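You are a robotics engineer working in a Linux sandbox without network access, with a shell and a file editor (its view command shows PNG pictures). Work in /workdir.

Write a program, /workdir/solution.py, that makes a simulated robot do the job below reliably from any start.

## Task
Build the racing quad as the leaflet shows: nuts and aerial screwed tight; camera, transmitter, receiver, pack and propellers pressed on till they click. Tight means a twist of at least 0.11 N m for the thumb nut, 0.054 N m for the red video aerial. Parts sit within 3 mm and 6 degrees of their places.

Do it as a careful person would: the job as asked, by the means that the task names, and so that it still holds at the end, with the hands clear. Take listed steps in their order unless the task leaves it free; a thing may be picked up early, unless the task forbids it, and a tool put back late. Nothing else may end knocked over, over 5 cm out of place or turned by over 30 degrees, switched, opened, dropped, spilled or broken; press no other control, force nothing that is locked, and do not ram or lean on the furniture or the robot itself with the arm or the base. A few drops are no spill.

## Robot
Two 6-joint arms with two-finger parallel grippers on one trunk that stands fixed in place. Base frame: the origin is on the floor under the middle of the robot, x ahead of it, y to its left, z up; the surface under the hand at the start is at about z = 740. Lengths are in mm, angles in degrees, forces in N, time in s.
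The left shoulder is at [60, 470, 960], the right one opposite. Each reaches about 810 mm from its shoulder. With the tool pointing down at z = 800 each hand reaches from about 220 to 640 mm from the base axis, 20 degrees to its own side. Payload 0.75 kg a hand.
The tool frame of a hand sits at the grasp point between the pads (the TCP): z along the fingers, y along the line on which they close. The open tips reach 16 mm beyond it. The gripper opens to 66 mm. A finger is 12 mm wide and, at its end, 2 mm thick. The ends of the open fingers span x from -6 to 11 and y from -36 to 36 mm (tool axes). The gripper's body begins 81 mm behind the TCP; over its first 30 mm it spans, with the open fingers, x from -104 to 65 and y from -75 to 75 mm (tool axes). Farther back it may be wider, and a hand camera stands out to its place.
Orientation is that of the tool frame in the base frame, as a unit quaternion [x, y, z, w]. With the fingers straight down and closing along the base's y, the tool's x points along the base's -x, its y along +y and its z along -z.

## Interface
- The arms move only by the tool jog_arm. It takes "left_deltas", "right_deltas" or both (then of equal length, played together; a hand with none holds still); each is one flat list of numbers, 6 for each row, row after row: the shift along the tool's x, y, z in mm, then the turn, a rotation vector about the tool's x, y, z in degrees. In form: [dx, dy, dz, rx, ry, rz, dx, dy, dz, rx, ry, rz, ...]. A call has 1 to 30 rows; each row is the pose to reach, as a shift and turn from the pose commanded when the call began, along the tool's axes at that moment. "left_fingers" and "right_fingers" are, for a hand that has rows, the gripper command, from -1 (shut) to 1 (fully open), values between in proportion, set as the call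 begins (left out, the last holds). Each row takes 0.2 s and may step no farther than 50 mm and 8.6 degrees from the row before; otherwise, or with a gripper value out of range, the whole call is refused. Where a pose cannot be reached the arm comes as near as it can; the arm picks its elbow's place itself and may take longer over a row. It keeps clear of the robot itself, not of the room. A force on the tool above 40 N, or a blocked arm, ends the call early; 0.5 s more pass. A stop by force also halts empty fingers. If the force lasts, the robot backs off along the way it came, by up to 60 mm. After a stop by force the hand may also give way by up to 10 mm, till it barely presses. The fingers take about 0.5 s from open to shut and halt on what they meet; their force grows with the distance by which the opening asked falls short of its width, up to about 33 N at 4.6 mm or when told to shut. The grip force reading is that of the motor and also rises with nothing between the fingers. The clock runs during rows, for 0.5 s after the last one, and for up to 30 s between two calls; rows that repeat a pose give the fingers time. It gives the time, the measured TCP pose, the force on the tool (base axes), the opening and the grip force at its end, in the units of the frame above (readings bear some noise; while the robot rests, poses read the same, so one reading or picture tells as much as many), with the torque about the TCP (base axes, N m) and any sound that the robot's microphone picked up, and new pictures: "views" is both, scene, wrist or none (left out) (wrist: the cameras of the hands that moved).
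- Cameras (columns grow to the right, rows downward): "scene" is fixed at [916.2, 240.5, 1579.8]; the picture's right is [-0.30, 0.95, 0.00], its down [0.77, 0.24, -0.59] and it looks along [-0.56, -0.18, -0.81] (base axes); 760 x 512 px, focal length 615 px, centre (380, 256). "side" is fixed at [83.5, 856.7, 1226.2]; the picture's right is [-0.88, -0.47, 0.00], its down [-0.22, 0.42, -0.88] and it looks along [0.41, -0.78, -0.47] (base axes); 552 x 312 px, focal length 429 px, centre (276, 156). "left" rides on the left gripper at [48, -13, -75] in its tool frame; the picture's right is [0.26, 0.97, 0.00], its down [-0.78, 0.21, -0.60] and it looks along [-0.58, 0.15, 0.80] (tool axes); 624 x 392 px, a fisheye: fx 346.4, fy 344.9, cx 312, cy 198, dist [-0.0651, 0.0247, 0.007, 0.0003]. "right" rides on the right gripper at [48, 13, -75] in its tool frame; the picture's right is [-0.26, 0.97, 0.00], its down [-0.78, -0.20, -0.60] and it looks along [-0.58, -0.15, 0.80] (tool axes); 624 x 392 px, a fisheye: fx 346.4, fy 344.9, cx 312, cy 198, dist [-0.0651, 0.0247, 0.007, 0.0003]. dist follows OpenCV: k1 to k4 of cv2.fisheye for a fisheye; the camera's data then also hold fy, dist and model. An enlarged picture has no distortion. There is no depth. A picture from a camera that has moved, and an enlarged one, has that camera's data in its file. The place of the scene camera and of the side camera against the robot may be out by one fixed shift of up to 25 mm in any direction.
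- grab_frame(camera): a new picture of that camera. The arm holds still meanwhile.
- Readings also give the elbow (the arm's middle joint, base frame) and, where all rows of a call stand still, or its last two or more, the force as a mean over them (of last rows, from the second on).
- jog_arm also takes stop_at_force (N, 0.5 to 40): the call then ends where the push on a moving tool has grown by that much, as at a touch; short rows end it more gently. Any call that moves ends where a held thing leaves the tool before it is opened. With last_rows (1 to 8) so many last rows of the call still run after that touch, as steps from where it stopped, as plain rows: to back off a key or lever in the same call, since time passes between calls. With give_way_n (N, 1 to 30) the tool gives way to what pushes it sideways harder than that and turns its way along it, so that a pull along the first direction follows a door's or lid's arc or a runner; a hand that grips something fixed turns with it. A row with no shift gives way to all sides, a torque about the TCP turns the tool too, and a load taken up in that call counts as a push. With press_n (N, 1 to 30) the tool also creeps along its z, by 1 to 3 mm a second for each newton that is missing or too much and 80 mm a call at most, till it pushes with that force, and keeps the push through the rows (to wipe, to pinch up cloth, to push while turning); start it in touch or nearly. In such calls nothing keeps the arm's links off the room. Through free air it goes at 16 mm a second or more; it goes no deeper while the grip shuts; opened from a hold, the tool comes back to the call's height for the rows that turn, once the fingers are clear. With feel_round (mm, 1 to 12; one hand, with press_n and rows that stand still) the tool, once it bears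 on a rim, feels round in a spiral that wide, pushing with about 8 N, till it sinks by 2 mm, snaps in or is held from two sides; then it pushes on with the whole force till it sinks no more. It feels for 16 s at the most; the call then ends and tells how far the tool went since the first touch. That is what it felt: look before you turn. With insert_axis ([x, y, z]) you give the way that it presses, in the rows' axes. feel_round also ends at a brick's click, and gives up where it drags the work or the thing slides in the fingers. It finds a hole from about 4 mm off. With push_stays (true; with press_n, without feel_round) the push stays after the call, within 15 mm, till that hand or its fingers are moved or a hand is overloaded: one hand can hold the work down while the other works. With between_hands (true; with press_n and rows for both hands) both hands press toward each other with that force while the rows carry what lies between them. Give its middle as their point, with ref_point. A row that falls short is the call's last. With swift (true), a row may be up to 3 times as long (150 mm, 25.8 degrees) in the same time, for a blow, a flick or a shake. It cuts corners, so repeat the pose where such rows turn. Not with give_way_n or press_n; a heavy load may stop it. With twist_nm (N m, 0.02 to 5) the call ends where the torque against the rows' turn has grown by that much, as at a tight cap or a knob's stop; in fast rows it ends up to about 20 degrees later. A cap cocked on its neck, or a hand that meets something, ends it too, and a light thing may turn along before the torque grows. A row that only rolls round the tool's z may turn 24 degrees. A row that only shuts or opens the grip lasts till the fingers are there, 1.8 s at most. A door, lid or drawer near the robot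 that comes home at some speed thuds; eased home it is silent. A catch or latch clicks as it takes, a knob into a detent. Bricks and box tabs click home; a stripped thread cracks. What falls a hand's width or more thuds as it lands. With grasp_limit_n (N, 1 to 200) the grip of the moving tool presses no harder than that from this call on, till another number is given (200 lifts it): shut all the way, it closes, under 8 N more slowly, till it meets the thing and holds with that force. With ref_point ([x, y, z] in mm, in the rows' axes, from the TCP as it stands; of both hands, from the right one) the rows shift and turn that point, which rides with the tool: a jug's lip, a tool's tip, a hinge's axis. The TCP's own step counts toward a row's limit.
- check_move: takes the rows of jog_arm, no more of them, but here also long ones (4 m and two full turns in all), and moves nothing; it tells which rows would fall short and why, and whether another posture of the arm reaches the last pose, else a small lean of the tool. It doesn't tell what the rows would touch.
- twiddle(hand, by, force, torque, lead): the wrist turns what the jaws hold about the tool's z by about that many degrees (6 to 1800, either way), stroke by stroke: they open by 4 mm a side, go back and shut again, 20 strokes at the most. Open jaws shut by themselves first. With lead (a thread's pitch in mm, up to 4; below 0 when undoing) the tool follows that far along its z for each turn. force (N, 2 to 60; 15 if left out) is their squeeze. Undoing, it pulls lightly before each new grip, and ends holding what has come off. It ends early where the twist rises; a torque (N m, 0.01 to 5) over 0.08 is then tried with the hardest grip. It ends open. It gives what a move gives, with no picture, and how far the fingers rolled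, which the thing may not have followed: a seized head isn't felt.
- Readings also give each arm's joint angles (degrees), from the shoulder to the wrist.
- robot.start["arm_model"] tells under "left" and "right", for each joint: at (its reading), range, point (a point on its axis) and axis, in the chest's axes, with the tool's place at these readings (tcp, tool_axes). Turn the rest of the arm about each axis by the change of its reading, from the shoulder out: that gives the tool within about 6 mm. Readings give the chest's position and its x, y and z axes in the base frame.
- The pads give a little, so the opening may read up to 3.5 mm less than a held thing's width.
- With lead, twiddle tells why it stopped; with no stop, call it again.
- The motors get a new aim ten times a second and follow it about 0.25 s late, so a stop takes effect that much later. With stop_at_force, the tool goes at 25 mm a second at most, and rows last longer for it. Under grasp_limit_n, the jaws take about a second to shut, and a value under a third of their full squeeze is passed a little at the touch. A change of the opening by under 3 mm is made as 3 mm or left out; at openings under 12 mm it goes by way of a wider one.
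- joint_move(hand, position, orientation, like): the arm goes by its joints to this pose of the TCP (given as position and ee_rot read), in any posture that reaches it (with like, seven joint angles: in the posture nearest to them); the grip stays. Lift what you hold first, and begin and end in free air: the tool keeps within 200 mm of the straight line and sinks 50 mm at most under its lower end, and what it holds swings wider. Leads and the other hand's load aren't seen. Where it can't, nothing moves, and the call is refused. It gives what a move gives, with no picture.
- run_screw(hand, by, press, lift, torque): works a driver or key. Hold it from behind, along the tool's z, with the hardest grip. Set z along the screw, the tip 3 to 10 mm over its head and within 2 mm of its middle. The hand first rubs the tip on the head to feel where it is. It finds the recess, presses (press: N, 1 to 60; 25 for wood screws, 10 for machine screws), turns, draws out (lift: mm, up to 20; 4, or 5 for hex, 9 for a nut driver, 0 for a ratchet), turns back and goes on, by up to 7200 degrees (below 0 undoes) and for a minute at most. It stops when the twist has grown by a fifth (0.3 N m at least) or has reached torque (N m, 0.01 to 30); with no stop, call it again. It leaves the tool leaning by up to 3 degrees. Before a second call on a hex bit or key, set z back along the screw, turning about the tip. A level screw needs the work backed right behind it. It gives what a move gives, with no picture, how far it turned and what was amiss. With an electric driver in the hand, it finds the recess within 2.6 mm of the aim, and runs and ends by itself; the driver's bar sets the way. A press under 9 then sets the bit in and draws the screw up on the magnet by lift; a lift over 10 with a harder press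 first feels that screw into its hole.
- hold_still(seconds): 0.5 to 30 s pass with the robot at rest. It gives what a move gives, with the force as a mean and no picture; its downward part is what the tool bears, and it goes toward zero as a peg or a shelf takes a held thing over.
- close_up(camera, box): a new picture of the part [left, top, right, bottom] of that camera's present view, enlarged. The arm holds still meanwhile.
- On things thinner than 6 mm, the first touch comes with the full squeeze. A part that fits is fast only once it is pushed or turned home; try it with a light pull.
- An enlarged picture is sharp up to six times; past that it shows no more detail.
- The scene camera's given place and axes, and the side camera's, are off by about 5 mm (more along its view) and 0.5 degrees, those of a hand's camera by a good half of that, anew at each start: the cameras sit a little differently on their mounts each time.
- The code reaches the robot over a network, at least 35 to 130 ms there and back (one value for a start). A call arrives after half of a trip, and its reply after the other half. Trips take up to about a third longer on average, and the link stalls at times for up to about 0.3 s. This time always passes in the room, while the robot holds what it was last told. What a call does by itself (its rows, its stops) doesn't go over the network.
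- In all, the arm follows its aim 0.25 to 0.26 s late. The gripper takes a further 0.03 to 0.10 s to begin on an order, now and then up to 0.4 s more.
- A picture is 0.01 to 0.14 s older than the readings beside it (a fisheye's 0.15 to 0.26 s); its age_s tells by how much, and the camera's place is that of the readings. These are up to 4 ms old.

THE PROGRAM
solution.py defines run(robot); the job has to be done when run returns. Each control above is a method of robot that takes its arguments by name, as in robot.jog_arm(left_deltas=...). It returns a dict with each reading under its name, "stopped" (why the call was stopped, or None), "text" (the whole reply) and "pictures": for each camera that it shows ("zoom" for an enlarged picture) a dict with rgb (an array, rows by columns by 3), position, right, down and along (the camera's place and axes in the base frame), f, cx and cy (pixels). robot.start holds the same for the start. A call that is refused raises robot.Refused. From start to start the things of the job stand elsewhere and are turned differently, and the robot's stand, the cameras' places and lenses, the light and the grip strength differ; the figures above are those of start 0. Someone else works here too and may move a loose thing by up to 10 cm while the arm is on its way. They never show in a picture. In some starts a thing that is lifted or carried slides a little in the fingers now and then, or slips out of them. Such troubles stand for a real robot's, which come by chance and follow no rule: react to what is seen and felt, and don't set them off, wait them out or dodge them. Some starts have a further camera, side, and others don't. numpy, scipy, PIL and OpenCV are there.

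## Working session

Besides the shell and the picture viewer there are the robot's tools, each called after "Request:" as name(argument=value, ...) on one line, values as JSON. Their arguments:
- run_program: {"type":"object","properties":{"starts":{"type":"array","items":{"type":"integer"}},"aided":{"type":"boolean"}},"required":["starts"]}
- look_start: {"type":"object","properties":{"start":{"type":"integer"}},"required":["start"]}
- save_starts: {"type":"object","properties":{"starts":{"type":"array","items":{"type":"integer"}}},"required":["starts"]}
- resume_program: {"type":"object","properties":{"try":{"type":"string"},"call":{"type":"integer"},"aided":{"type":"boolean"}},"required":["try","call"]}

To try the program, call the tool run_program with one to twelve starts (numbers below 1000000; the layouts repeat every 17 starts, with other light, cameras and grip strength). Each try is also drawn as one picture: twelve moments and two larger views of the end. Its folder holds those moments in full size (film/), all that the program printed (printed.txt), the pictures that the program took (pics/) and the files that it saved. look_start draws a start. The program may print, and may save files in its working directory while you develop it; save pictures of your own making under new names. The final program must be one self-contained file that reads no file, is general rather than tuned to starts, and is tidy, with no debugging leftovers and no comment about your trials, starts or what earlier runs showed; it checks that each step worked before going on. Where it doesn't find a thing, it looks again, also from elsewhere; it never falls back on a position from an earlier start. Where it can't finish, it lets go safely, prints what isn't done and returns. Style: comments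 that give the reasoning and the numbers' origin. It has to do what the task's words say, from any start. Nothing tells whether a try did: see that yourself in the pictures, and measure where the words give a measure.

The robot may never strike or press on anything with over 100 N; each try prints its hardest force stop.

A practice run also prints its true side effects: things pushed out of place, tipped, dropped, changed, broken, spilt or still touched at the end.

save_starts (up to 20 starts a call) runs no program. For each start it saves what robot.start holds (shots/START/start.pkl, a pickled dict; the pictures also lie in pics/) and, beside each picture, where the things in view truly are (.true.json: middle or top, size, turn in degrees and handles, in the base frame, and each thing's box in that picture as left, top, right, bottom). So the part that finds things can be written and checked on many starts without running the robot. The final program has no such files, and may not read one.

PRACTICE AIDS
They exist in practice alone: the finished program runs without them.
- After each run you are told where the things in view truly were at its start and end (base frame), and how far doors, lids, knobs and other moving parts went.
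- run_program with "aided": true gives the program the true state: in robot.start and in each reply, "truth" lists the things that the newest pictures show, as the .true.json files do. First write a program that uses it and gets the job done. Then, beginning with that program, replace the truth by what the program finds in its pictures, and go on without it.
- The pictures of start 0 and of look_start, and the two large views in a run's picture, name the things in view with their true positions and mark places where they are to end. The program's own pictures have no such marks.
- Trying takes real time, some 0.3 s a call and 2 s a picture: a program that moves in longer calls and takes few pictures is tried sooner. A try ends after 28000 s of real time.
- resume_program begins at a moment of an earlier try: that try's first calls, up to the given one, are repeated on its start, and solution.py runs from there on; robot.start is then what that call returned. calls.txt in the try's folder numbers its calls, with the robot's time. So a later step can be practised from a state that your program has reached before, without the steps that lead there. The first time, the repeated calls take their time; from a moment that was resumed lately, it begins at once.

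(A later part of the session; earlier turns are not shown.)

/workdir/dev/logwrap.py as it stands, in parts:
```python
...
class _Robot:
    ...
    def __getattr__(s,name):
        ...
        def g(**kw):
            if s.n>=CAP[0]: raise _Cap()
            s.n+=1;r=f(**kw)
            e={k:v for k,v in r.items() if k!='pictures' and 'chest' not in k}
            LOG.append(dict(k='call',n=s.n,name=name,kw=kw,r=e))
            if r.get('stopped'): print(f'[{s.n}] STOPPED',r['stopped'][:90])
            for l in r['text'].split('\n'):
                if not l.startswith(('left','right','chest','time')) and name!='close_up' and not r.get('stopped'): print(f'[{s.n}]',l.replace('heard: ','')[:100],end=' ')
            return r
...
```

Request:
run_program(starts=[1,2,3,5,6,7,9,12,13,15,16], aided=true)

```text
start 1: the program ran to its end; ended at 1357 s after 579 calls; force stops 0; side effects: none; picture: runs/022_start1/film.png
truly, at the start (base frame, mm): motor arm middle [412.0, 196.0, 768.0], turned -90.0 degrees; motor arm middle [454.0, 196.0, 768.0], turned -90.0 degrees; motor arm middle [496.0, 196.0, 768.0], turned -90.0 degrees; motor arm middle [538.0, 196.0, 768.0], turned -90.0 degrees; speed controller middle [428.0, 80.0, 753.0], turned -90.0 degrees; flight controller middle [589.0, 10.0, 753.0], turned -18.0 degrees; top plate middle [408.0, 56.0, 763.0], turned 97.0 degrees; nose camera middle [512.0, 17.0, 758.0], turned -121.0 degrees; video transmitter middle [395.0, -202.0, 760.0], turned 148.0 degrees; thumb nut middle [381.0, -62.0, 754.0], turned 13.0 degrees; thumb nut middle [582.0, -218.0, 754.0], turned -130.0 degrees; thumb nut middle [620.0, -419.0, 754.0], turned -51.0 degrees; thumb nut middle [552.0, -232.0, 754.0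], turned -172.0 degrees; satellite receiver middle [616.0, 68.0, 755.0], turned 59.0 degrees; yellow race pack middle [510.0, -299.0, 762.0], turned 6.0 degrees; red video aerial middle [610.0, -370.0, 786.0], turned -90.0 degrees
truly, at the end (base frame, mm): motor arm middle [480.0, -49.0, 768.0], turned 134.0 degrees; motor arm middle [479.0, -151.0, 768.0], turned -136.0 degrees; motor arm middle [582.0, -150.0, 768.0], turned -44.0 degrees; motor arm middle [580.0, -48.0, 768.0], turned 46.0 degrees; speed controller middle [536.0, -100.0, 767.0], turned -89.0 degrees; flight controller middle [530.0, -100.0, 776.0], turned -89.0 degrees; top plate middle [605.0, -286.0, 755.0], turned -90.0 degrees; nose camera middle [512.0, 17.0, 758.0], turned -120.0 degrees; video transmitter middle [395.0, -202.0, 760.0], turned 148.0 degrees; thumb nut middle [381.0, -62.0, 754.0], turned 13.0 degrees; thumb nut middle [582.0, -218.0, 754.0], turned -130.0 degrees; thumb nut middle [620.0, -419.0, 754.0], turned -51.0 degrees; thumb nut middle [552.0, -232.0, 754.0], turned -172.0 degrees; satellite receiver middle [616.0, 68.0, 755.0], turned 59.0 degrees; yellow race pack middle [510.0, -299.0, 762.0], turned 6.0 degrees; red video aerial middle [610.0, -370.0, 786.0], turned -90.0 degrees
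layout 1
motor arm OK True 182
motor arm OK True 228
motor arm OK True 296
motor arm OK True 369
[417] snap purple pr OK True 420
[447] snap green pro OK True 450
speed con OK True 535
flight co OK True 577
cpu 226 MB 378

start 2: the program ran to its end; ended at 937 s after 407 calls; force stops 0; side effects: none; picture: runs/022_start2/film.png
truly, at the start (base frame, mm): motor arm middle [604.0, 375.0, 761.0], turned 174.0 degrees; motor arm middle [354.0, 296.0, 768.0], turned -90.0 degrees; motor arm middle [396.0, 296.0, 768.0], turned -90.0 degrees; motor arm middle [438.0, 296.0, 768.0], turned -90.0 degrees; speed controller middle [274.0, 45.0, 751.0], turned 84.0 degrees; flight controller middle [509.0, 243.0, 753.0], turned -177.0 degrees; top plate middle [476.0, 111.0, 755.0], turned 80.0 degrees; nose camera middle [307.0, 361.0, 758.0], turned 140.0 degrees; video transmitter middle [269.0, 239.0, 751.0], turned 137.0 degrees; thumb nut middle [393.0, -155.0, 754.0], turned 70.0 degrees; thumb nut middle [287.0, -100.0, 754.0], turned 77.0 degrees; thumb nut middle [472.0, -404.0, 745.0], turned -149.0 degrees; thumb nut middle [561.0, 31.0, 754.0], turned -101.0 degrees; satellite receiver middle [398.0, 197.0, 755.0], turned -166.0 degrees; yellow race pack middle [504.0, -139.0, 762.0], turned -100.0 degrees; red video aerial middle [510.0, -270.0, 786.0], turned -90.0 degrees
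truly, at the end (base frame, mm): motor arm middle [604.0, 375.0, 761.0], turned 175.0 degrees; motor arm middle [354.0, 296.0, 768.0], turned -90.0 degrees; motor arm middle [396.0, 296.0, 768.0], turned -90.0 degrees; motor arm middle [438.0, 296.0, 768.0], turned -90.0 degrees; speed controller middle [272.0, 45.0, 751.0], turned 85.0 degrees; flight controller middle [509.0, 243.0, 753.0], turned -177.0 degrees; top plate middle [430.0, -1.0, 793.0], turned -92.0 degrees; nose camera middle [307.0, 361.0, 758.0], turned 140.0 degrees; video transmitter middle [269.0, 239.0, 751.0], turned 137.0 degrees; thumb nut middle [376.0, -20.0, 795.0], turned -15.0 degrees; thumb nut middle [484.0, -23.0, 800.0], turned -92.0 degrees; thumb nut middle [472.0, -404.0, 745.0], turned -149.0 degrees; thumb nut middle [561.0, 31.0, 754.0], turned -101.0 degrees; satellite receiver middle [398.0, 197.0, 755.0], turned -166.0 degrees; yellow race pack middle [439.0, -1.0, 803.0], turned -92.0 degrees; red video aerial middle [510.0, -270.0, 786.0], turned -90.0 degrees
layout 2
top plate OK True 100
[140] snap pack OK True 143
thumb nut OK False 211
thumb nut OK True 406
cpu 91 MB 328

start 3: the program ran to its end; ended at 1608 s after 691 calls; force stops 0; side effects: none; picture: runs/022_start3/film.png
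truly, at the start (base frame, mm): motor arm middle [290.0, 305.0, 750.0], turned -90.0 degrees; motor arm middle [404.0, 246.0, 768.0], turned -90.0 degrees; motor arm middle [446.0, 246.0, 768.0], turned -90.0 degrees; motor arm middle [488.0, 246.0, 768.0], turned -90.0 degrees; speed controller middle [505.0, 64.0, 753.0], turned -53.0 degrees; flight controller middle [612.0, 50.0, 753.0], turned 115.0 degrees; top plate middle [570.0, 254.0, 763.0], turned 0.0 degrees; nose camera middle [329.0, -108.0, 758.0], turned -171.0 degrees; video transmitter middle [434.0, 140.0, 760.0], turned -96.0 degrees; thumb nut middle [493.0, -231.0, 754.0], turned -16.0 degrees; thumb nut middle [371.0, -120.0, 754.0], turned -134.0 degrees; thumb nut middle [331.0, -3.0, 754.0], turned 49.0 degrees; thumb nut middle [497.0, -188.0, 754.0], turned 100.0 degrees; satellite receiver middle [508.0, 160.0, 755.0], turned -166.0 degrees; yellow race pack middle [613.0, -132.0, 762.0], turned 175.0 degrees; red video aerial middle [560.0, -320.0, 786.0], turned -90.0 degrees
truly, at the end (base frame, mm): motor arm middle [530.0, 1.0, 768.0], turned 45.0 degrees; motor arm middle [531.0, -101.0, 768.0], turned -45.0 degrees; motor arm middle [429.0, 0.0, 768.0], turned 135.0 degrees; motor arm middle [429.0, -101.0, 768.0], turned -135.0 degrees; speed controller middle [486.0, -50.0, 767.0], turned -89.0 degrees; flight controller middle [480.0, -50.0, 776.0], turned -89.0 degrees; top plate middle [480.0, -51.0, 793.0], turned -89.0 degrees; nose camera middle [409.0, -51.0, 770.0], turned -90.0 degrees; video transmitter middle [552.0, -49.0, 772.0], turned -89.0 degrees; thumb nut middle [493.0, -231.0, 754.0], turned -16.0 degrees; thumb nut middle [439.0, -271.0, 754.0],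 turned -130.0 degrees; thumb nut middle [331.0, -3.0, 754.0], turned 49.0 degrees; thumb nut middle [497.0, -188.0, 754.0], turned 100.0 degrees; satellite receiver middle [508.0, 160.0, 755.0], turned -166.0 degrees; yellow race pack middle [613.0, -132.0, 762.0], turned 175.0 degrees; red video aerial middle [560.0, -320.0, 786.0], turned -90.0 degrees
layout 3
motor arm OK True 145
motor arm OK True 174
motor arm OK True 223
motor arm OK True 281
speed con OK True 347
flight co OK True 398
[477] snap transmitt OK True 480
[629] snap camera OK True 632
top plate OK True 689
cpu 156 MB 429

start 5: the program ran to its end; ended at 1417 s after 574 calls; force stops 0; side effects: none; picture: runs/022_start5/film.png
truly, at the start (base frame, mm): motor arm middle [316.0, 328.0, 756.0], turned 94.0 degrees; motor arm middle [531.0, 217.0, 765.0], turned -77.0 degrees; motor arm middle [446.0, 346.0, 768.0], turned -90.0 degrees; motor arm middle [488.0, 346.0, 768.0], turned -90.0 degrees; speed controller middle [318.0, 232.0, 752.0], turned 93.0 degrees; flight controller middle [458.0, 197.0, 753.0], turned 69.0 degrees; top plate middle [353.0, 225.0, 763.0], turned -88.0 degrees; nose camera middle [319.0, 167.0, 754.0], turned -179.0 degrees; video transmitter middle [608.0, 136.0, 760.0], turned 38.0 degrees; thumb nut middle [594.0, 23.0, 754.0], turned -133.0 degrees; thumb nut middle [398.0, -156.0, 754.0], turned -173.0 degrees; thumb nut middle [382.0, 178.0, 754.0], turned 57.0 degrees; thumb nut middle [559.0, -305.0, 754.0], turned -106.0 degrees; satellite receiver middle [594.0, -42.0, 755.0], turned 8.0 degrees; yellow race pack middle [483.0, -103.0, 762.0], turned -59.0 degrees; red video aerial middle [560.0, -220.0, 786.0], turned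 -90.0 degrees
truly, at the end (base frame, mm): motor arm middle [316.0, 328.0, 756.0], turned 94.0 degrees; motor arm middle [531.0, 218.0, 765.0], turned -77.0 degrees; motor arm middle [446.0, 346.0, 768.0], turned -90.0 degrees; motor arm middle [488.0, 346.0, 768.0], turned -90.0 degrees; speed controller middle [315.0, 232.0, 750.0], turned 92.0 degrees; flight controller middle [458.0, 197.0, 753.0], turned 69.0 degrees; top plate middle [480.0, 50.0, 793.0], turned -93.0 degrees; nose camera middle [318.0, 167.0, 754.0], turned 180.0 degrees; video transmitter middle [608.0, 137.0, 760.0], turned 38.0 degrees; thumb nut middle [594.0, 23.0, 754.0], turned -133.0 degrees; thumb nut middle [427.0, 74.0, 796.0], turned 103.0 degrees; thumb nut middle [533.0, 27.0, 795.0], turned -30.0 degrees; thumb nut middle [425.0, 32.0, 796.0], turned -145.0 degrees; satellite receiver middle [594.0, -42.0, 755.0], turned 8.0 degrees; yellow race pack middle [483.0, -103.0, 762.0], turned -59.0 degrees; red video aerial middle [560.0, -220.0, 786.0], turned -90.0 degrees
layout 5
top plate OK True 125
thumb nut OK True 314
thumb nut OK True 436
thumb nut OK True 573
cpu 148 MB 375

start 6: the program ran to its end; ended at 1596 s after 790 calls; force stops 0; side effects: quad fc is still touched; picture: runs/022_start6/film.png
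truly, at the start (base frame, mm): motor arm middle [312.0, 196.0, 768.0], turned -90.0 degrees; motor arm middle [354.0, 196.0, 768.0], turned -90.0 degrees; motor arm middle [396.0, 196.0, 768.0], turned -90.0 degrees; motor arm middle [438.0, 196.0, 768.0], turned -90.0 degrees; speed controller middle [290.0, -106.0, 753.0], turned -150.0 degrees; flight controller middle [339.0, 16.0, 753.0], turned -107.0 degrees; top plate middle [520.0, 204.0, 763.0], turned 0.0 degrees; nose camera middle [269.0, 31.0, 753.0], turned 180.0 degrees; video transmitter middle [489.0, 35.0, 760.0], turned -66.0 degrees; thumb nut middle [546.0, -184.0, 754.0], turned 53.0 degrees; thumb nut middle [460.0, -215.0, 754.0], turned 166.0 degrees; thumb nut middle [267.0, -337.0, 745.0], turned 18.0 degrees; thumb nut middle [484.0, -484.0, 754.0], turned 23.0 degrees; satellite receiver middle [557.0, 81.0, 755.0], turned 177.0 degrees; yellow race pack middle [409.0, -268.0, 762.0], turned 90.0 degrees; red video aerial middle [510.0, -370.0, 786.0], turned -90.0 degrees
truly, at the end (base frame, mm): motor arm middle [312.0, 196.0, 768.0], turned -90.0 degrees; motor arm middle [354.0, 196.0, 768.0], turned -90.0 degrees; motor arm middle [396.0, 196.0, 768.0], turned -90.0 degrees; motor arm middle [438.0, 196.0, 768.0], turned -90.0 degrees; speed controller middle [436.0, -100.0, 762.0], turned -89.0 degrees; flight controller middle [430.0, -100.0, 777.0], turned -89.0 degrees; top plate middle [520.0, 204.0, 763.0], turned 0.0 degrees; nose camera middle [269.0, 31.0, 753.0], turned -180.0 degrees; video transmitter middle [489.0, 35.0, 760.0], turned -66.0 degrees; thumb nut middle [546.0, -184.0, 754.0], turned 53.0 degrees; thumb nut middle [460.0, -215.0, 754.0], turned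 166.0 degrees; thumb nut middle [267.0, -337.0, 745.0], turned 18.0 degrees; thumb nut middle [484.0, -484.0, 754.0], turned 23.0 degrees; satellite receiver middle [557.0, 81.0, 755.0], turned 177.0 degrees; yellow race pack middle [409.0, -268.0, 762.0], turned 90.0 degrees; red video aerial middle [510.0, -370.0, 786.0], turned -90.0 degrees
layout 6
[310] STOPPED stopped in row 7 (right hand): the held thing left the tool; the commanded pose is now the
speed con FAILED False 493
cap
cpu 214 MB 396

start 7: the program ran to its end; ended at 1331 s after 498 calls; force stops 0; side effects: none; picture: runs/022_start7/film.png
truly, at the start (base frame, mm): motor arm middle [304.0, 239.0, 759.0], turned -148.0 degrees; motor arm middle [303.0, 107.0, 765.0], turned 118.0 degrees; motor arm middle [396.0, 246.0, 768.0], turned -90.0 degrees; motor arm middle [438.0, 246.0, 768.0], turned -90.0 degrees; speed controller middle [280.0, -113.0, 753.0], turned 85.0 degrees; flight controller middle [396.0, 80.0, 753.0], turned -111.0 degrees; top plate middle [520.0, 255.0, 763.0], turned 0.0 degrees; nose camera middle [461.0, 67.0, 758.0], turned 167.0 degrees; video transmitter middle [480.0, -229.0, 760.0], turned -170.0 degrees; thumb nut middle [437.0, -223.0, 754.0], turned -159.0 degrees; thumb nut middle [485.0, -453.0, 746.0], turned 2.0 degrees; thumb nut middle [480.0, -188.0, 754.0], turned -116.0 degrees; thumb nut middle [538.0, -215.0, 754.0], turned -94.0 degrees; satellite receiver middle [559.0, 104.0, 755.0], turned -58.0 degrees; yellow race pack middle [266.0, -299.0, 758.0], turned 177.0 degrees; red video aerial middle [510.0, -320.0, 786.0], turned -90.0 degrees
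truly, at the end (base frame, mm): motor arm middle [305.0, 239.0, 759.0], turned -148.0 degrees; motor arm middle [303.0, 107.0, 765.0], turned 118.0 degrees; motor arm middle [396.0, 246.0, 768.0], turned -90.0 degrees; motor arm middle [438.0, 246.0, 768.0], turned -90.0 degrees; speed controller middle [280.0, -113.0, 753.0], turned 85.0 degrees; flight controller middle [396.0, 80.0, 753.0], turned -111.0 degrees; top plate middle [430.0, -49.0, 794.0], turned -93.0 degrees; nose camera middle [461.0, 67.0, 758.0], turned 167.0 degrees; video transmitter middle [480.0, -229.0, 760.0], turned -170.0 degrees; thumb nut middle [485.0, -30.0, 796.0], turned 16.0 degrees; thumb nut middle [485.0, -453.0, 746.0], turned 2.0 degrees; thumb nut middle [377.0, -25.0, 796.0], turned 20.0 degrees; thumb nut middle [375.0, -67.0, 797.0], turned -132.0 degrees; satellite receiver middle [559.0, 104.0, 755.0], turned -58.0 degrees; yellow race pack middle [265.0, -299.0, 758.0], turned 179.0 degrees; red video aerial middle [510.0, -320.0, 786.0], turned -90.0 degrees
layout 7
top plate OK True 126
thumb nut OK True 237
thumb nut OK True 400
thumb nut OK True 497
cpu 129 MB 373

start 9: the program ran to its end; ended at 1132 s after 483 calls; force stops 1, the hardest at 40 N; side effects: none; picture: runs/022_start9/film.png
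truly, at the start (base frame, mm): motor arm middle [362.0, 178.0, 754.0], turned 107.0 degrees; motor arm middle [454.0, 246.0, 768.0], turned -90.0 degrees; motor arm middle [496.0, 246.0, 768.0], turned -90.0 degrees; motor arm middle [538.0, 246.0, 768.0], turned -90.0 degrees; speed controller middle [492.0, 61.0, 753.0], turned -176.0 degrees; flight controller middle [551.0, 141.0, 753.0], turned -91.0 degrees; top plate middle [620.0, 254.0, 763.0], turned 0.0 degrees; nose camera middle [367.0, -108.0, 755.0], turned 147.0 degrees; video transmitter middle [565.0, 334.0, 760.0], turned 67.0 degrees; thumb nut middle [521.0, -199.0, 754.0], turned -142.0 degrees; thumb nut middle [616.0, -351.0, 754.0], turned -91.0 degrees; thumb nut middle [448.0, -162.0, 754.0], turned -54.0 degrees; thumb nut middle [368.0, -406.0, 745.0], turned 88.0 degrees; satellite receiver middle [643.0, 98.0, 755.0], turned -117.0 degrees; yellow race pack middle [367.0, -27.0, 758.0], turned 0.0 degrees; red video aerial middle [610.0, -320.0, 786.0], turned -90.0 degrees
truly, at the end (base frame, mm): motor arm middle [361.0, 178.0, 754.0], turned 106.0 degrees; motor arm middle [454.0, 246.0, 768.0], turned -90.0 degrees; motor arm middle [496.0, 246.0, 768.0], turned -90.0 degrees; motor arm middle [538.0, 246.0, 768.0], turned -90.0 degrees; speed controller middle [492.0, 61.0, 753.0], turned -176.0 degrees; flight controller middle [551.0, 141.0, 753.0], turned -91.0 degrees; top plate middle [529.0, -51.0, 794.0], turned -93.0 degrees; nose camera middle [365.0, -108.0, 749.0], turned -35.0 degrees; video transmitter middle [602.0, -54.0, 774.0], turned -92.0 degrees; thumb nut middle [521.0, -199.0, 754.0], turned -142.0 degrees; thumb nut middle [616.0, -351.0, 754.0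], turned -91.0 degrees; thumb nut middle [448.0, -162.0, 754.0], turned -54.0 degrees; thumb nut middle [368.0, -406.0, 745.0], turned 88.0 degrees; satellite receiver middle [643.0, 98.0, 755.0], turned -117.0 degrees; yellow race pack middle [538.0, -52.0, 804.0], turned -92.0 degrees; red video aerial middle [606.0, -56.0, 816.0], turned 8.0 degrees
layout 9
[149] snap transmitt OK True 152
top plate OK True 218
[260] snap pack OK True 263
[304] pop [305] snap [314] pop aerial OK True 432
[465] STOPPED stopped in row 6 (right hand): the force on the tool passed its limit at 40 N (the reading
[467] stops so far: 1, the hardest at 40 N [469] stops so far: 1, the hardest at 40 N [471] stops so far: 1, the hardest at 40 N [472] stops so far: 1, the hardest at 40 N [473] stops so far: 1, the hardest at 40 N [474] stops so far: 1, the hardest at 40 N [475] stops so far: 1, the hardest at 40 N [476] stops so far: 1, the hardest at 40 N [477] stops so far: 1, the hardest at 40 N [478] stops so far: 1, the hardest at 40 N [480] stops so far: 1, the hardest at 40 N [481] stops so far: 1, the hardest at 40 N [483] stops so far: 1, the hardest at 40 N cpu 118 MB 420

start 12: the program ran to its end; ended at 1319 s after 542 calls; force stops 0; side effects: none; picture: runs/022_start12/film.png
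truly, at the start (base frame, mm): motor arm middle [318.0, 193.0, 756.0], turned -91.0 degrees; motor arm middle [494.0, 131.0, 765.0], turned 30.0 degrees; motor arm middle [446.0, 246.0, 768.0], turned -90.0 degrees; motor arm middle [488.0, 246.0, 768.0], turned -90.0 degrees; speed controller middle [367.0, 29.0, 753.0], turned 113.0 degrees; flight controller middle [601.0, 109.0, 753.0], turned 167.0 degrees; top plate middle [570.0, 254.0, 763.0], turned 0.0 degrees; nose camera middle [568.0, 48.0, 758.0], turned 77.0 degrees; video transmitter middle [306.0, -87.0, 752.0], turned -97.0 degrees; thumb nut middle [403.0, -248.0, 754.0], turned 43.0 degrees; thumb nut middle [368.0, -92.0, 754.0], turned 8.0 degrees; thumb nut middle [613.0, -187.0, 754.0], turned -142.0 degrees; thumb nut middle [604.0, -133.0, 754.0], turned -54.0 degrees; satellite receiver middle [539.0, -131.0, 755.0], turned -166.0 degrees; yellow race pack middle [471.0, -181.0, 762.0], turned -137.0 degrees; red video aerial middle [560.0, -320.0, 786.0], turned -90.0 degrees
truly, at the end (base frame, mm): motor arm middle [318.0, 193.0, 756.0], turned -91.0 degrees; motor arm middle [494.0, 131.0, 765.0], turned 30.0 degrees; motor arm middle [446.0, 246.0, 768.0], turned -90.0 degrees; motor arm middle [488.0, 246.0, 768.0], turned -90.0 degrees; speed controller middle [382.0, 112.0, 753.0], turned -90.0 degrees; flight controller middle [379.0, 208.0, 753.0], turned -90.0 degrees; top plate middle [480.0, -49.0, 793.0], turned -91.0 degrees; nose camera middle [567.0, 48.0, 758.0], turned 77.0 degrees; video transmitter middle [551.0, -58.0, 770.0], turned -96.0 degrees; thumb nut middle [403.0, -248.0, 754.0], turned 43.0 degrees; thumb nut middle [451.0, -260.0, 754.0], turned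 10.0 degrees; thumb nut middle [613.0, -187.0, 754.0], turned -142.0 degrees; thumb nut middle [604.0, -133.0, 754.0], turned -54.0 degrees; satellite receiver middle [539.0, -131.0, 755.0], turned -166.0 degrees; yellow race pack middle [471.0, -181.0, 762.0], turned -137.0 degrees; red video aerial middle [550.0, -100.0, 771.0], turned 174.0 degrees
layout 12
[97] snap transmitt OK True 100
top plate OK True 153
[210] pop aerial OK True 304
receiver FAILED False 541
cpu 164 MB 404

start 13: the program ran to its end; ended at 1253 s after 564 calls; force stops 0; side effects: none; picture: runs/022_start13/film.png
truly, at the start (base frame, mm): motor arm middle [356.0, 271.0, 768.0], turned 86.0 degrees; motor arm middle [404.0, 246.0, 768.0], turned -90.0 degrees; motor arm middle [446.0, 246.0, 768.0], turned -90.0 degrees; motor arm middle [488.0, 246.0, 768.0], turned -90.0 degrees; speed controller middle [316.0, -21.0, 750.0], turned 121.0 degrees; flight controller middle [453.0, 148.0, 753.0], turned 77.0 degrees; top plate middle [570.0, 254.0, 763.0], turned 0.0 degrees; nose camera middle [578.0, 91.0, 758.0], turned -111.0 degrees; video transmitter middle [510.0, 354.0, 749.0], turned 174.0 degrees; thumb nut middle [524.0, 23.0, 754.0], turned -32.0 degrees; thumb nut middle [485.0, -161.0, 754.0], turned -33.0 degrees; thumb nut middle [346.0, 48.0, 754.0], turned -114.0 degrees; thumb nut middle [354.0, -130.0, 754.0], turned -73.0 degrees; satellite receiver middle [434.0, 86.0, 755.0], turned -100.0 degrees; yellow race pack middle [547.0, -169.0, 762.0], turned -139.0 degrees; red video aerial middle [560.0, -320.0, 786.0], turned -90.0 degrees
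truly, at the end (base frame, mm): motor arm middle [356.0, 271.0, 768.0], turned 86.0 degrees; motor arm middle [404.0, 246.0, 768.0], turned -90.0 degrees; motor arm middle [446.0, 246.0, 768.0], turned -90.0 degrees; motor arm middle [488.0, 246.0, 768.0], turned -90.0 degrees; speed controller middle [315.0, -21.0, 750.0], turned 122.0 degrees; flight controller middle [453.0, 148.0, 753.0], turned 77.0 degrees; top plate middle [479.0, -50.0, 793.0], turned -92.0 degrees; nose camera middle [578.0, 91.0, 758.0], turned -111.0 degrees; video transmitter middle [556.0, -60.0, 772.0], turned 44.0 degrees; thumb nut middle [524.0, 23.0, 754.0], turned -32.0 degrees; thumb nut middle [485.0, -161.0, 754.0], turned -33.0 degrees; thumb nut middle [346.0, 48.0, 754.0], turned -114.0 degrees; thumb nut middle [354.0, -130.0, 754.0], turned -72.0 degrees; satellite receiver middle [434.0, 86.0, 755.0], turned -100.0 degrees; yellow race pack middle [488.0, -51.0, 803.0], turned -92.0 degrees; red video aerial middle [559.0, -102.0, 765.0], turned -15.0 degrees
layout 13
[166] snap transmitt OK True 169
[233] pop [234] snap [237] pop [238] snap [290] pop [291] snap [294] pop aerial OK True 316
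top plate OK True 519
[560] snap pack OK True 563
cpu 139 MB 455

start 15: the program ran to its end; ended at 1563 s after 652 calls; force stops 0; side effects: none; picture: runs/022_start15/film.png
truly, at the start (base frame, mm): motor arm middle [381.0, -2.0, 762.0], turned 60.0 degrees; motor arm middle [400.0, 329.0, 762.0], turned -107.0 degrees; motor arm middle [496.0, 246.0, 768.0], turned -90.0 degrees; motor arm middle [538.0, 246.0, 768.0], turned -90.0 degrees; speed controller middle [409.0, 115.0, 753.0], turned -162.0 degrees; flight controller middle [652.0, 110.0, 753.0], turned -133.0 degrees; top plate middle [620.0, 254.0, 763.0], turned 0.0 degrees; nose camera middle [595.0, 90.0, 758.0], turned -118.0 degrees; video transmitter middle [508.0, 58.0, 760.0], turned -74.0 degrees; thumb nut middle [469.0, -242.0, 754.0], turned -163.0 degrees; thumb nut middle [369.0, -107.0, 745.0], turned -46.0 degrees; thumb nut middle [371.0, -220.0, 745.0], turned -146.0 degrees; thumb nut middle [575.0, -424.0, 754.0], turned -63.0 degrees; satellite receiver middle [371.0, 236.0, 752.0], turned 29.0 degrees; yellow race pack middle [602.0, -220.0, 762.0], turned 28.0 degrees; red video aerial middle [610.0, -320.0, 786.0], turned -90.0 degrees
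truly, at the end (base frame, mm): motor arm middle [379.0, -1.0, 761.0], turned 58.0 degrees; motor arm middle [399.0, 330.0, 762.0], turned -106.0 degrees; motor arm middle [496.0, 246.0, 768.0], turned -90.0 degrees; motor arm middle [538.0, 246.0, 768.0], turned -90.0 degrees; speed controller middle [408.0, 115.0, 753.0], turned -162.0 degrees; flight controller middle [652.0, 110.0, 753.0], turned -133.0 degrees; top plate middle [495.0, -112.0, 795.0], turned -172.0 degrees; nose camera middle [595.0, 90.0, 758.0], turned -118.0 degrees; video transmitter middle [507.0, 58.0, 760.0], turned -74.0 degrees; thumb nut middle [523.0, -164.0, 798.0], turned 30.0 degrees; thumb nut middle [466.0, -63.0, 796.0], turned 125.0 degrees; thumb nut middle [371.0, -220.0, 745.0], turned -146.0 degrees; thumb nut middle [482.0, -170.0, 796.0], turned 162.0 degrees; satellite receiver middle [368.0, 236.0, 751.0], turned 20.0 degrees; yellow race pack middle [601.0, -220.0, 762.0], turned 28.0 degrees; red video aerial middle [609.0, -320.0, 786.0], turned -90.0 degrees
layout 15
top plate OK True 120
thumb nut OK True 290
thumb nut OK True 468
thumb nut OK True 651
cpu 80 MB 335

start 16: the program ran to its end; ended at 1190 s after 545 calls; force stops 1, the hardest at 40 N; side effects: none; picture: runs/022_start16/film.png
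truly, at the start (base frame, mm): motor arm middle [362.0, 346.0, 768.0], turned -90.0 degrees; motor arm middle [404.0, 346.0, 768.0], turned -90.0 degrees; motor arm middle [446.0, 346.0, 768.0], turned -90.0 degrees; motor arm middle [488.0, 346.0, 768.0], turned -90.0 degrees; speed controller middle [340.0, 210.0, 753.0], turned -145.0 degrees; flight controller middle [480.0, 177.0, 753.0], turned -2.0 degrees; top plate middle [570.0, 355.0, 763.0], turned 0.0 degrees; nose camera middle [356.0, 78.0, 758.0], turned -1.0 degrees; video transmitter middle [610.0, 186.0, 760.0], turned 123.0 degrees; thumb nut middle [519.0, 125.0, 754.0], turned 50.0 degrees; thumb nut middle [430.0, -110.0, 754.0], turned 23.0 degrees; thumb nut middle [510.0, -23.0, 754.0], turned 127.0 degrees; thumb nut middle [370.0, 142.0, 754.0], turned -63.0 degrees; satellite receiver middle [539.0, 173.0, 755.0], turned 12.0 degrees; yellow race pack middle [614.0, 62.0, 762.0], turned 156.0 degrees; red video aerial middle [560.0, -220.0, 786.0], turned -90.0 degrees
truly, at the end (base frame, mm): motor arm middle [362.0, 346.0, 768.0], turned -90.0 degrees; motor arm middle [404.0, 346.0, 768.0], turned -90.0 degrees; motor arm middle [446.0, 346.0, 768.0], turned -90.0 degrees; motor arm middle [488.0, 346.0, 768.0], turned -90.0 degrees; speed controller middle [341.0, 210.0, 753.0], turned -145.0 degrees; flight controller middle [480.0, 177.0, 753.0], turned -2.0 degrees; top plate middle [479.0, 50.0, 794.0], turned -88.0 degrees; nose camera middle [356.0, 78.0, 758.0], turned -1.0 degrees; video transmitter middle [551.0, 52.0, 773.0], turned -89.0 degrees; thumb nut middle [519.0, 125.0, 754.0], turned 50.0 degrees; thumb nut middle [430.0, -110.0, 754.0], turned 23.0 degrees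; thumb nut middle [510.0, -23.0, 754.0], turned 127.0 degrees; thumb nut middle [370.0, 142.0, 754.0], turned -63.0 degrees; satellite receiver middle [539.0, 173.0, 755.0], turned 12.0 degrees; yellow race pack middle [489.0, 49.0, 805.0], turned -88.0 degrees; red video aerial middle [556.0, 52.0, 814.0], turned -164.0 degrees
far: 1, the hardest at 40 N [471] stops so far: 1, the hardest at 40 N [472] stops so far: 1, the hardest at 40 N [474] stops so far: 1, the hardest at 40 N [476] stops so far: 1, the hardest at 40 N [478] stops so far: 1, the hardest at 40 N [480] stops so far: 1, the hardest at 40 N [482] stops so far: 1, the hardest at 40 N [484] stops so far: 1, the hardest at 40 N [486] stops so far: 1, the hardest at 40 N top plate OK True 487
[488] stops so far: 1, the hardest at 40 N [490] stops so far: 1, the hardest at 40 N [492] stops so far: 1, the hardest at 40 N [494] stops so far: 1, the hardest at 40 N [496] stops so far: 1, the hardest at 40 N [498] stops so far: 1, the hardest at 40 N [499] stops so far: 1, the hardest at 40 N [500] stops so far: 1, the hardest at 40 N [501] stops so far: 1, the hardest at 40 N [502] stops so far: 1, the hardest at 40 N [504] stops so far: 1, the hardest at 40 N [505] stops so far: 1, the hardest at 40 N [507] stops so far: 1, the hardest at 40 N [508] stops so far: 1, the hardest at 40 N [509] stops so far: 1, the hardest at 40 N [510] stops so far: 1, the hardest at 40 N [511] stops so far: 1, the hardest at 40 N [512] stops so far: 1, the hardest at 40 N [513] stops so far: 1, the hardest at 40 N [514] stops so far: 1, the hardest at 40 N [515] stops so far: 1, the hardest at 40 N [517] stops so far: 1, the hardest at 40 N [518] stops so far: 1, the hardest at 40 N [519] stops so far: 1, the hardest at 40 N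 [520] stops so far: 1, the hardest at 40 N [521] stops so far: 1, the hardest at 40 N [522] stops so far: 1, the hardest at 40 N [523] stops so far: 1, the hardest at 40 N [524] stops so far: 1, the hardest at 40 N [525] stops so far: 1, the hardest at 40 N [526] stops so far: 1, the hardest at 40 N [527] stops so far: 1, the hardest at 40 N [528] stops so far: 1, the hardest at 40 N [530] stops so far: 1, the hardest at 40 N [531] stops so far: 1, the hardest at 40 N [532] stops so far: 1, the hardest at 40 N [533] stops so far: 1, the hardest at 40 N [534] stops so far: 1, the hardest at 40 N [535] stops so far: 1, the hardest at 40 N [537] stops so far: 1, the hardest at 40 N [538] stops so far: 1, the hardest at 40 N [540] stops so far: 1, the hardest at 40 N [541] snap [541] stops so far: 1, the hardest at 40 N [542] stops so far: 1, the hardest at 40 N [543] stops so far: 1, the hardest at 40 N [544] stops so far: 1, the hardest at 40 N pack OK True 544
[545] stops so far: 1, the hardest at 40 N cpu 99 MB 415
```

```bash
cd /workdir; sed -i "s/if not l.startswith(('left','right','chest','time'))/if not l.startswith(('left','right','chest','time','stops so'))/" dev/logwrap.py; cat dev/tr.py dev/show.py; for s in 12 16; do echo == $s; python3 dev/show.py 022_start$s 150 420 lt,push,press,stroke,leg | cut -c1-170; done
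```

```text
exec(open('/workdir/dev/lib.py').read())
R=Run(sys.argv[1]);lo,hi=int(sys.argv[2]),int(sys.argv[3]);nm=sys.argv[4]
S={s['n']:s for s in R.sends}
for c in R.calls:
    if lo<=c['n']<=hi:
        r=c['r'];t=[(np.array(x['centre']).round().astype(int).tolist(),round(x['yaw']),x['tilt']) for x in r.get('truth',[]) if x['name'].startswith(nm)]
        s=S.get(c['n']);sd=s['side'] if s else ''
        print(c['n'],c['name'][:5],s['by'] if s else '',sd[:1],*( [s['tool'][:3,3].round(1),s['tool'][:3,2].round(2),s['tool'][:3,1].round(2),'F',s['force'].round(),'w',s['width'],'gf',r[sd+'_grip_force']] if s else []),t,(r.get('stopped') or '')[:40],r.get('heard') or '')
exec(open('/workdir/dev/lib.py').read())
def notes(R,lo=0,hi=1e9,what=None):
    for n in R.notes:
        if lo<=n['call']<=hi and n['what']!='state' and (what is None or n['what'] in what):
            d={k:(np.round(v,2).tolist() if isinstance(v,(np.ndarray,float,np.floating)) else v) for k,v in n.items() if k not in('k','tag','what','T','call','in_hand','n')}
            if 'in_hand' in n: d['ih']=np.round(np.r_[np.degrees(log_rot(n['in_hand'][:3,:3])),n['in_hand'][:3,3]],1).tolist()
            if 'misses' in d and len(d['misses'])>2: m=n['misses'];d['misses']=np.round(np.r_[m[0],np.abs(m).max(0)],2).tolist()
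            print(n['call'],n['what'],' '.join(f'{k}={v}' for k,v in d.items()).replace(', ',' '))
KINDS={k.name:k for k in KIT+[BASE]}
def overlay(R,n,size=400,crop=False,plain=False):
    p=R.pic(n);l=next(l for l in R.pics if l['n']==n);items=[]
    for m in R.notes:
        if m.get('n')==n and 'T' in m: items.append((KINDS[m['kind']].shape,m['T']))
    im=draw(p,[] if plain else items,size=size,crop=crop);cv2.putText(im,str(n),(4,16),0,.55,(0,255,255),2);return im
def sheet(R,ns,cols=3,size=400,**k): mont([overlay(R,n,size,**k) for n in ns],'pics/m.png',cols,1)
if __name__=='__main__':
    R=Run(sys.argv[1]);a=sys.argv[2:]
    if a and a[0]=='p': sheet(R,[int(x) for x in a[1:]],min(3,len(a)-1),420 if len(a)>3 else 624)
    elif a and a[0]=='r': sheet(R,[int(x) for x in a[1:]],min(3,len(a)-1),420 if len(a)>3 else 624,plain=True)
    else: notes(R,*[int(x) for x in a[:2]],what=a[2].split(',') if len(a)>2 else None)
== 12
163 leg kind=aerial seat=True side=right cost=3.12 direct=True
206 stroke side=right lean=40.0 degrees=120
270 stroke side=right lean=30.0 degrees=90
297 press force=8 read=[3.29 3.11 12.26] heard=None at=[558.45 -37.86 851.99]
298 press force=15 read=[-1.04 -0.6 15.63] heard=None at=[557.49 -38.31 851.58]
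299 press force=21 read=[1.21 0.84 21.69] heard=None at=[558.16 -38.67 850.58]
300 press force=27 read=[1.33 0.95 25.65] heard=None at=[558.35 -38.62 850.48]
301 press force=32 read=[2.55 1.18 30.67] heard=None at=[558.25 -38.85 850.39]
302 press force=37 read=[1.4 0.88 33.65] heard=None at=[558.16 -39.18 850.29]
304 push clicks=0 due=1
308 lt step=open snaps=1 pops=1
310 lt step=shut snaps=1 pops=1
312 lt step=up5 snaps=1 pops=1
314 lt step=down snaps=1 pops=1
316 press force=8 read=[-0.92 -1.34 9.05] heard=None at=[556.95 -41.58 841.21]
317 press force=15 read=[2.8 1.62 15.27] heard=None at=[557.49 -41.24 839.73]
318 press force=21 read=[2.52 1.56 18.45] heard=None at=[557.51 -42.24 839.42]
319 press force=27 read=[0.89 0.1 20.75] heard=None at=[557.46 -42.51 839.01]
320 press force=32 read=[2.79 1.49 23.52] heard=None at=[556.79 -42.36 837.45]
321 press force=37 read=[7.49 5.06 27.77] heard=None at=[556.75 -43.84 830.84]
322 press force=42 read=[4.93 2.58 29.36] heard=None at=[556.12 -44.26 830.84]
323 lt step=pressed snaps=1 pops=1
325 lt step=up5 snaps=1 pops=1
327 lt step=down snaps=1 pops=1
329 press force=8 read=[-1.26 -1.45 9.87] heard=None at=[555.72 -40.4 837.93]
330 press force=15 read=[3.24 1.25 16.55] heard=None at=[556.53 -41.15 837.52]
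331 press force=21 read=[1.95 0.69 22.98] heard=None at=[556.81 -42.06 837.13]
332 press force=27 read=[0.51 -0.87 26.53] heard=None at=[556.81 -42.46 836.95]
333 press force=32 read=[1.57 -3.82 20.76] heard=None at=[559.15 -61.21 812.68]
334 press force=37 read=[2.32 -3.5 24.57] heard=None at=[559.39 -61.15 812.07]
335 press force=42 read=[0.58 -4.12 26.03] heard=None at=[558.72 -61.18 811.71]
336 lt step=pressed snaps=1 pops=1
338 lt step=side snaps=1 pops=1
340 lt step=back snaps=1 pops=1
342 press force=8 read=[5.95 3.93 -0.64] heard=None at=[553.23 -50.75 819.25]
343 press force=15 read=[4.81 2.9 5.38] heard=None at=[552.48 -52.58 817.88]
344 press force=21 read=[-2.53 -2.77 4.09] heard=None at=[552.07 -54.16 817.43]
345 press force=27 read=[-1.35 -2.74 10.59] heard=None at=[552.87 -54.62 816.73]
346 press force=32 read=[3.17 0.51 15.78] heard=None at=[553.19 -55.17 816.3]
347 press force=37 read=[-0.01 -2.36 18.27] heard=None at=[553.47 -56.23 815.91]
348 press force=42 read=[-1.6 -4.0 20.74] heard=None at=[553.34 -58.47 814.34]
349 lt step=pressed snaps=1 pops=1
352 lt step=end snaps=1 pops=1
== 16
176 press force=8 read=[0.22 0.6 11.11] heard=None at=[557.55 39.46 780.52]
177 press force=15 read=[0.37 0.37 16.53] heard=snap at=[557.32 39.64 779.42]
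191 leg kind=aerial seat=True side=right cost=4.17 direct=True
232 stroke side=left lean=35.0 degrees=110
294 stroke side=left lean=25.0 degrees=90
324 press force=8 read=[-0.46 0.71 9.45] heard=None at=[558.96 39.49 852.22]
325 press force=15 read=[0.85 0.28 15.79] heard=None at=[560.37 42.7 851.42]
326 press force=21 read=[2.46 -0.9 21.46] heard=None at=[560.5 42.77 851.13]
327 press force=27 read=[-2.15 2.76 23.35] heard=None at=[559.53 43.79 850.66]
328 press force=32 read=[2.39 0.71 25.64] heard=None at=[565.36 49.18 849.81]
329 press force=37 read=[7.83 -0.4 30.3] heard=None at=[572.72 57.95 847.35]
330 press force=42 read=[8.76 2.96 28.01] heard=None at=[583.86 77.93 840.98]
332 push clicks=0 due=1
337 lt step=open snaps=1 pops=1
339 lt step=shut snaps=1 pops=1
341 lt step=up5 snaps=1 pops=1
343 lt step=down snaps=1 pops=1
345 press force=8 read=[2.82 -2.85 10.55] heard=None at=[555.99 39.18 837.53]
346 press force=15 read=[1.13 -1.65 14.55] heard=None at=[555.62 39.41 837.16]
347 press force=21 read=[0.15 -1.07 18.12] heard=None at=[555.25 40.23 836.69]
348 press force=27 read=[-0.73 -0.46 21.53] heard=None at=[555.11 40.23 836.13]
349 press force=32 read=[4.9 -4.81 25.63] heard=None at=[555.18 41.0 832.1]
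350 press force=37 read=[-0.11 0.51 21.57] heard=None at=[551.18 46.57 817.74]
351 press force=42 read=[0.65 -0.29 24.29] heard=None at=[551.18 46.43 816.86]
352 lt step=pressed snaps=1 pops=1
354 lt step=up5 snaps=1 pops=1
356 lt step=down snaps=1 pops=1
358 press force=8 read=[-1.65 1.9 3.21] heard=None at=[553.59 44.35 818.11]
359 press force=15 read=[-0.04 -0.12 9.23] heard=None at=[553.22 44.27 817.22]
360 press force=21 read=[3.56 -3.35 15.22] heard=None at=[553.7 43.98 817.0]
361 press force=27 read=[3.39 -2.52 17.03] heard=None at=[551.02 44.6 811.5]
362 press force=32 read=[2.33 -2.74 19.56] heard=None at=[550.67 45.14 811.02]
363 press force=37 read=[-0.98 0.74 19.7] heard=None at=[549.05 45.02 805.11]
364 press force=42 read=[3.95 -3.86 23.24] heard=None at=[548.51 45.22 804.0]
365 lt step=pressed snaps=1 pops=1
367 lt step=side snaps=1 pops=1
369 lt step=back snaps=1 pops=1
371 press force=8 read=[2.66 -1.33 10.57] heard=None at=[551.4 43.69 809.29]
372 press force=15 read=[0.46 0.75 11.62] heard=None at=[551.03 44.06 809.14]
373 press force=21 read=[-0.99 2.12 17.4] heard=None at=[551.56 44.75 808.95]
374 press force=27 read=[0.06 1.31 22.47] heard=None at=[551.91 45.02 808.46]
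375 press force=32 read=[4.56 -2.83 25.87] heard=None at=[551.47 44.79 806.76]
376 press force=37 read=[1.3 -0.9 6.0] heard=None at=[545.55 46.03 796.65]
376 lt step=pressed snaps=1 pops=1
379 lt step=end snaps=1 pops=1
384 leg kind=top plate seat=True side=left cost=0.21 direct=True
```

```bash
cd /workdir && python3 dev/show.py 022_start13 195 316 aim,engage,stroke,turn,press,push | cut -c1-190 | head -70
```

```text
200 aim misses=[[-1.29 -1.03 -2.64]] tries=0
209 aim misses=[[0.71 -0.39 -1.25]] tries=1
216 aim misses=[[-0.27 -0.48 0.11]] tries=2
218 engage misses=[[-0.23 0.55 4.17]] force=[0.4 -0.3 0.2]
220 stroke side=right lean=35.0 degrees=110
225 turn left=1330 step=110 twist=0.04 width=17.0 force=[-3.0 -3.7 -1.5] miss=[0.08 -0.39 37.93] off=[-0.36 -0.67 -3.06] slipped=False slips=0
229 turn left=1220 step=110 twist=0.07 width=17.0 force=[-4.3 -5.3 0.7] miss=[-0.08 -0.73 0.74] off=[1.73 -1.22 -0.3] slipped=False slips=0
233 turn left=1110 step=110 twist=0.02 width=17.0 force=[-2.7 -5.0 0.2] miss=[-0.68 0.65 -0.03] off=[2.37 -3.24 -0.08] slipped=False slips=0
237 turn left=1000 step=110 twist=0.03 width=17.0 force=[1.0 1.8 4.7] miss=[-0.17 0.56 0.09] off=[3.34 -2.28 -0.78] slipped=False slips=0
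241 turn left=890 step=110 twist=-0.01 width=17.0 force=[-4.0 -5.3 -0.4] miss=[0.61 -0.86 0.31] off=[2.35 -1.66 -0.08] slipped=False slips=0
245 turn left=780 step=110 twist=0.01 width=17.0 force=[-2.8 -4.5 0.7] miss=[0.27 -0.04 0.9] off=[2.15 -3.83 -0.05] slipped=False slips=0
249 turn left=670 step=110 twist=0.05 width=17.0 force=[-3.5 -6.8 -0.1] miss=[0.26 0.31 -0.16] off=[3.6 -3.18 0.36] slipped=False slips=0
253 turn left=560 step=110 twist=0.01 width=17.0 force=[-1.8 -2.6 -1.0] miss=[-0.19 -0.53 0.97] off=[2.47 -2.79 -0.34] slipped=False slips=0
257 turn left=450 step=110 twist=0.02 width=16.8 force=[-2.7 -5.3 0.5] miss=[0.38 -0.27 -0.14] off=[1.08 -2.2 -0.54] slipped=False slips=0
261 turn left=340 step=110 twist=0.03 width=17.0 force=[-3.5 -4.6 -0.7] miss=[-0.51 -0.19 0.09] off=[1.75 -2.55 0.31] slipped=False slips=0
265 turn left=230 step=110 twist=0.04 width=17.0 force=[-0.3 -1.7 0.1] miss=[0.44 -0.12 -0.91] off=[1.63 -2.38 -0.89] slipped=False slips=0
269 turn left=120 step=110 twist=0.02 width=17.0 force=[-3.1 -4.5 -0.6] miss=[0.83 -0.08 0.38] off=[2.33 -2.51 -0.35] slipped=False slips=0
273 turn left=60 step=60 twist=0.03 width=17.0 force=[-0.2 -0.7 0.3] miss=[-1.0 0.39 -0.88] off=[0.89 -0.64 -0.48] slipped=False slips=0
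276 stroke side=right lean=30.0 degrees=90
283 turn left=45 step=15 twist=-0.0 width=17.0 force=[4.8 1.6 -0.6] miss=[-0.78 -0.45 36.19] off=[0.36 -0.38 -1.08] slipped=False slips=0
284 turn left=30 step=15 twist=0.02 width=17.0 force=[4.2 2.7 -1.3] miss=[-0.78 -0.45 36.19] off=[0.61 -0.72 -1.09] slipped=False slips=0
285 turn left=15 step=15 twist=0.06 width=17.0 force=[0.0 -1.3 -1.4] miss=[-0.78 -0.45 36.19] off=[1.27 -0.91 -0.98] slipped=False slips=0
286 turn left=0 step=15 twist=0.08 width=17.0 force=[-0.9 -3.9 -0.7] miss=[-0.78 -0.45 36.19] off=[1.01 -2.26 -0.29] slipped=True slips=0
290 turn left=-15 step=15 twist=0.12 width=17.0 force=[1.7 1.9 -1.2] miss=[-0.19 -0.88 0.47] off=[0.99 0.86 0.24] slipped=True slips=0
294 turn left=-30 step=15 twist=0.09 width=17.0 force=[5.9 3.3 -2.3] miss=[0.12 0.24 -0.32] off=[0.36 0.12 -0.2] slipped=True slips=1
298 turn left=-45 step=15 twist=0.12 width=16.8 force=[4.9 3.5 -2.1] miss=[-0.84 0.03 0.35] off=[0.77 1.05 0.34] slipped=True slips=2
310 press force=8 read=[0.76 0.24 10.75] heard=None at=[556.68 -39.68 850.54]
311 press force=15 read=[-1.89 -1.98 15.88] heard=None at=[556.77 -39.71 850.29]
312 press force=21 read=[-0.37 -0.93 20.7] heard=None at=[556.83 -39.89 850.24]
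313 press force=27 read=[-1.01 -1.1 25.39] heard=None at=[557.0 -39.89 850.1]
314 press force=32 read=[2.84 1.8 33.34] heard=None at=[557.63 -39.99 849.64]
316 push clicks=0 due=1
```

```bash
cd /workdir && python3 dev/show.py 022_start12 r 295 308 310 312 314 323 
```

```text
Traceback (most recent call last):
  File "/workdir/dev/show.py", line 19, in <module>
    elif a and a[0]=='r': sheet(R,[int(x) for x in a[1:]],min(3,len(a)-1),420 if len(a)>3 else 624,plain=True)
                          ~~~~~^^^^^^^^^^^^^^^^^^^^^^^^^^^^^^^^^^^^^^^^^^^^^^^^^^^^^^^^^^^^^^^^^^^^^^^^^^^^^^^
  File "/workdir/dev/show.py", line 15, in sheet
    def sheet(R,ns,cols=3,size=400,**k): mont([overlay(R,n,size,**k) for n in ns],'pics/m.png',cols,1)
                                               ~~~~~~~^^^^^^^^^^^^^^
  File "/workdir/dev/show.py", line 11, in overlay
    p=R.pic(n);l=next(l for l in R.pics if l['n']==n);items=[]
  File "<string>", line 28, in pic
StopIteration
```

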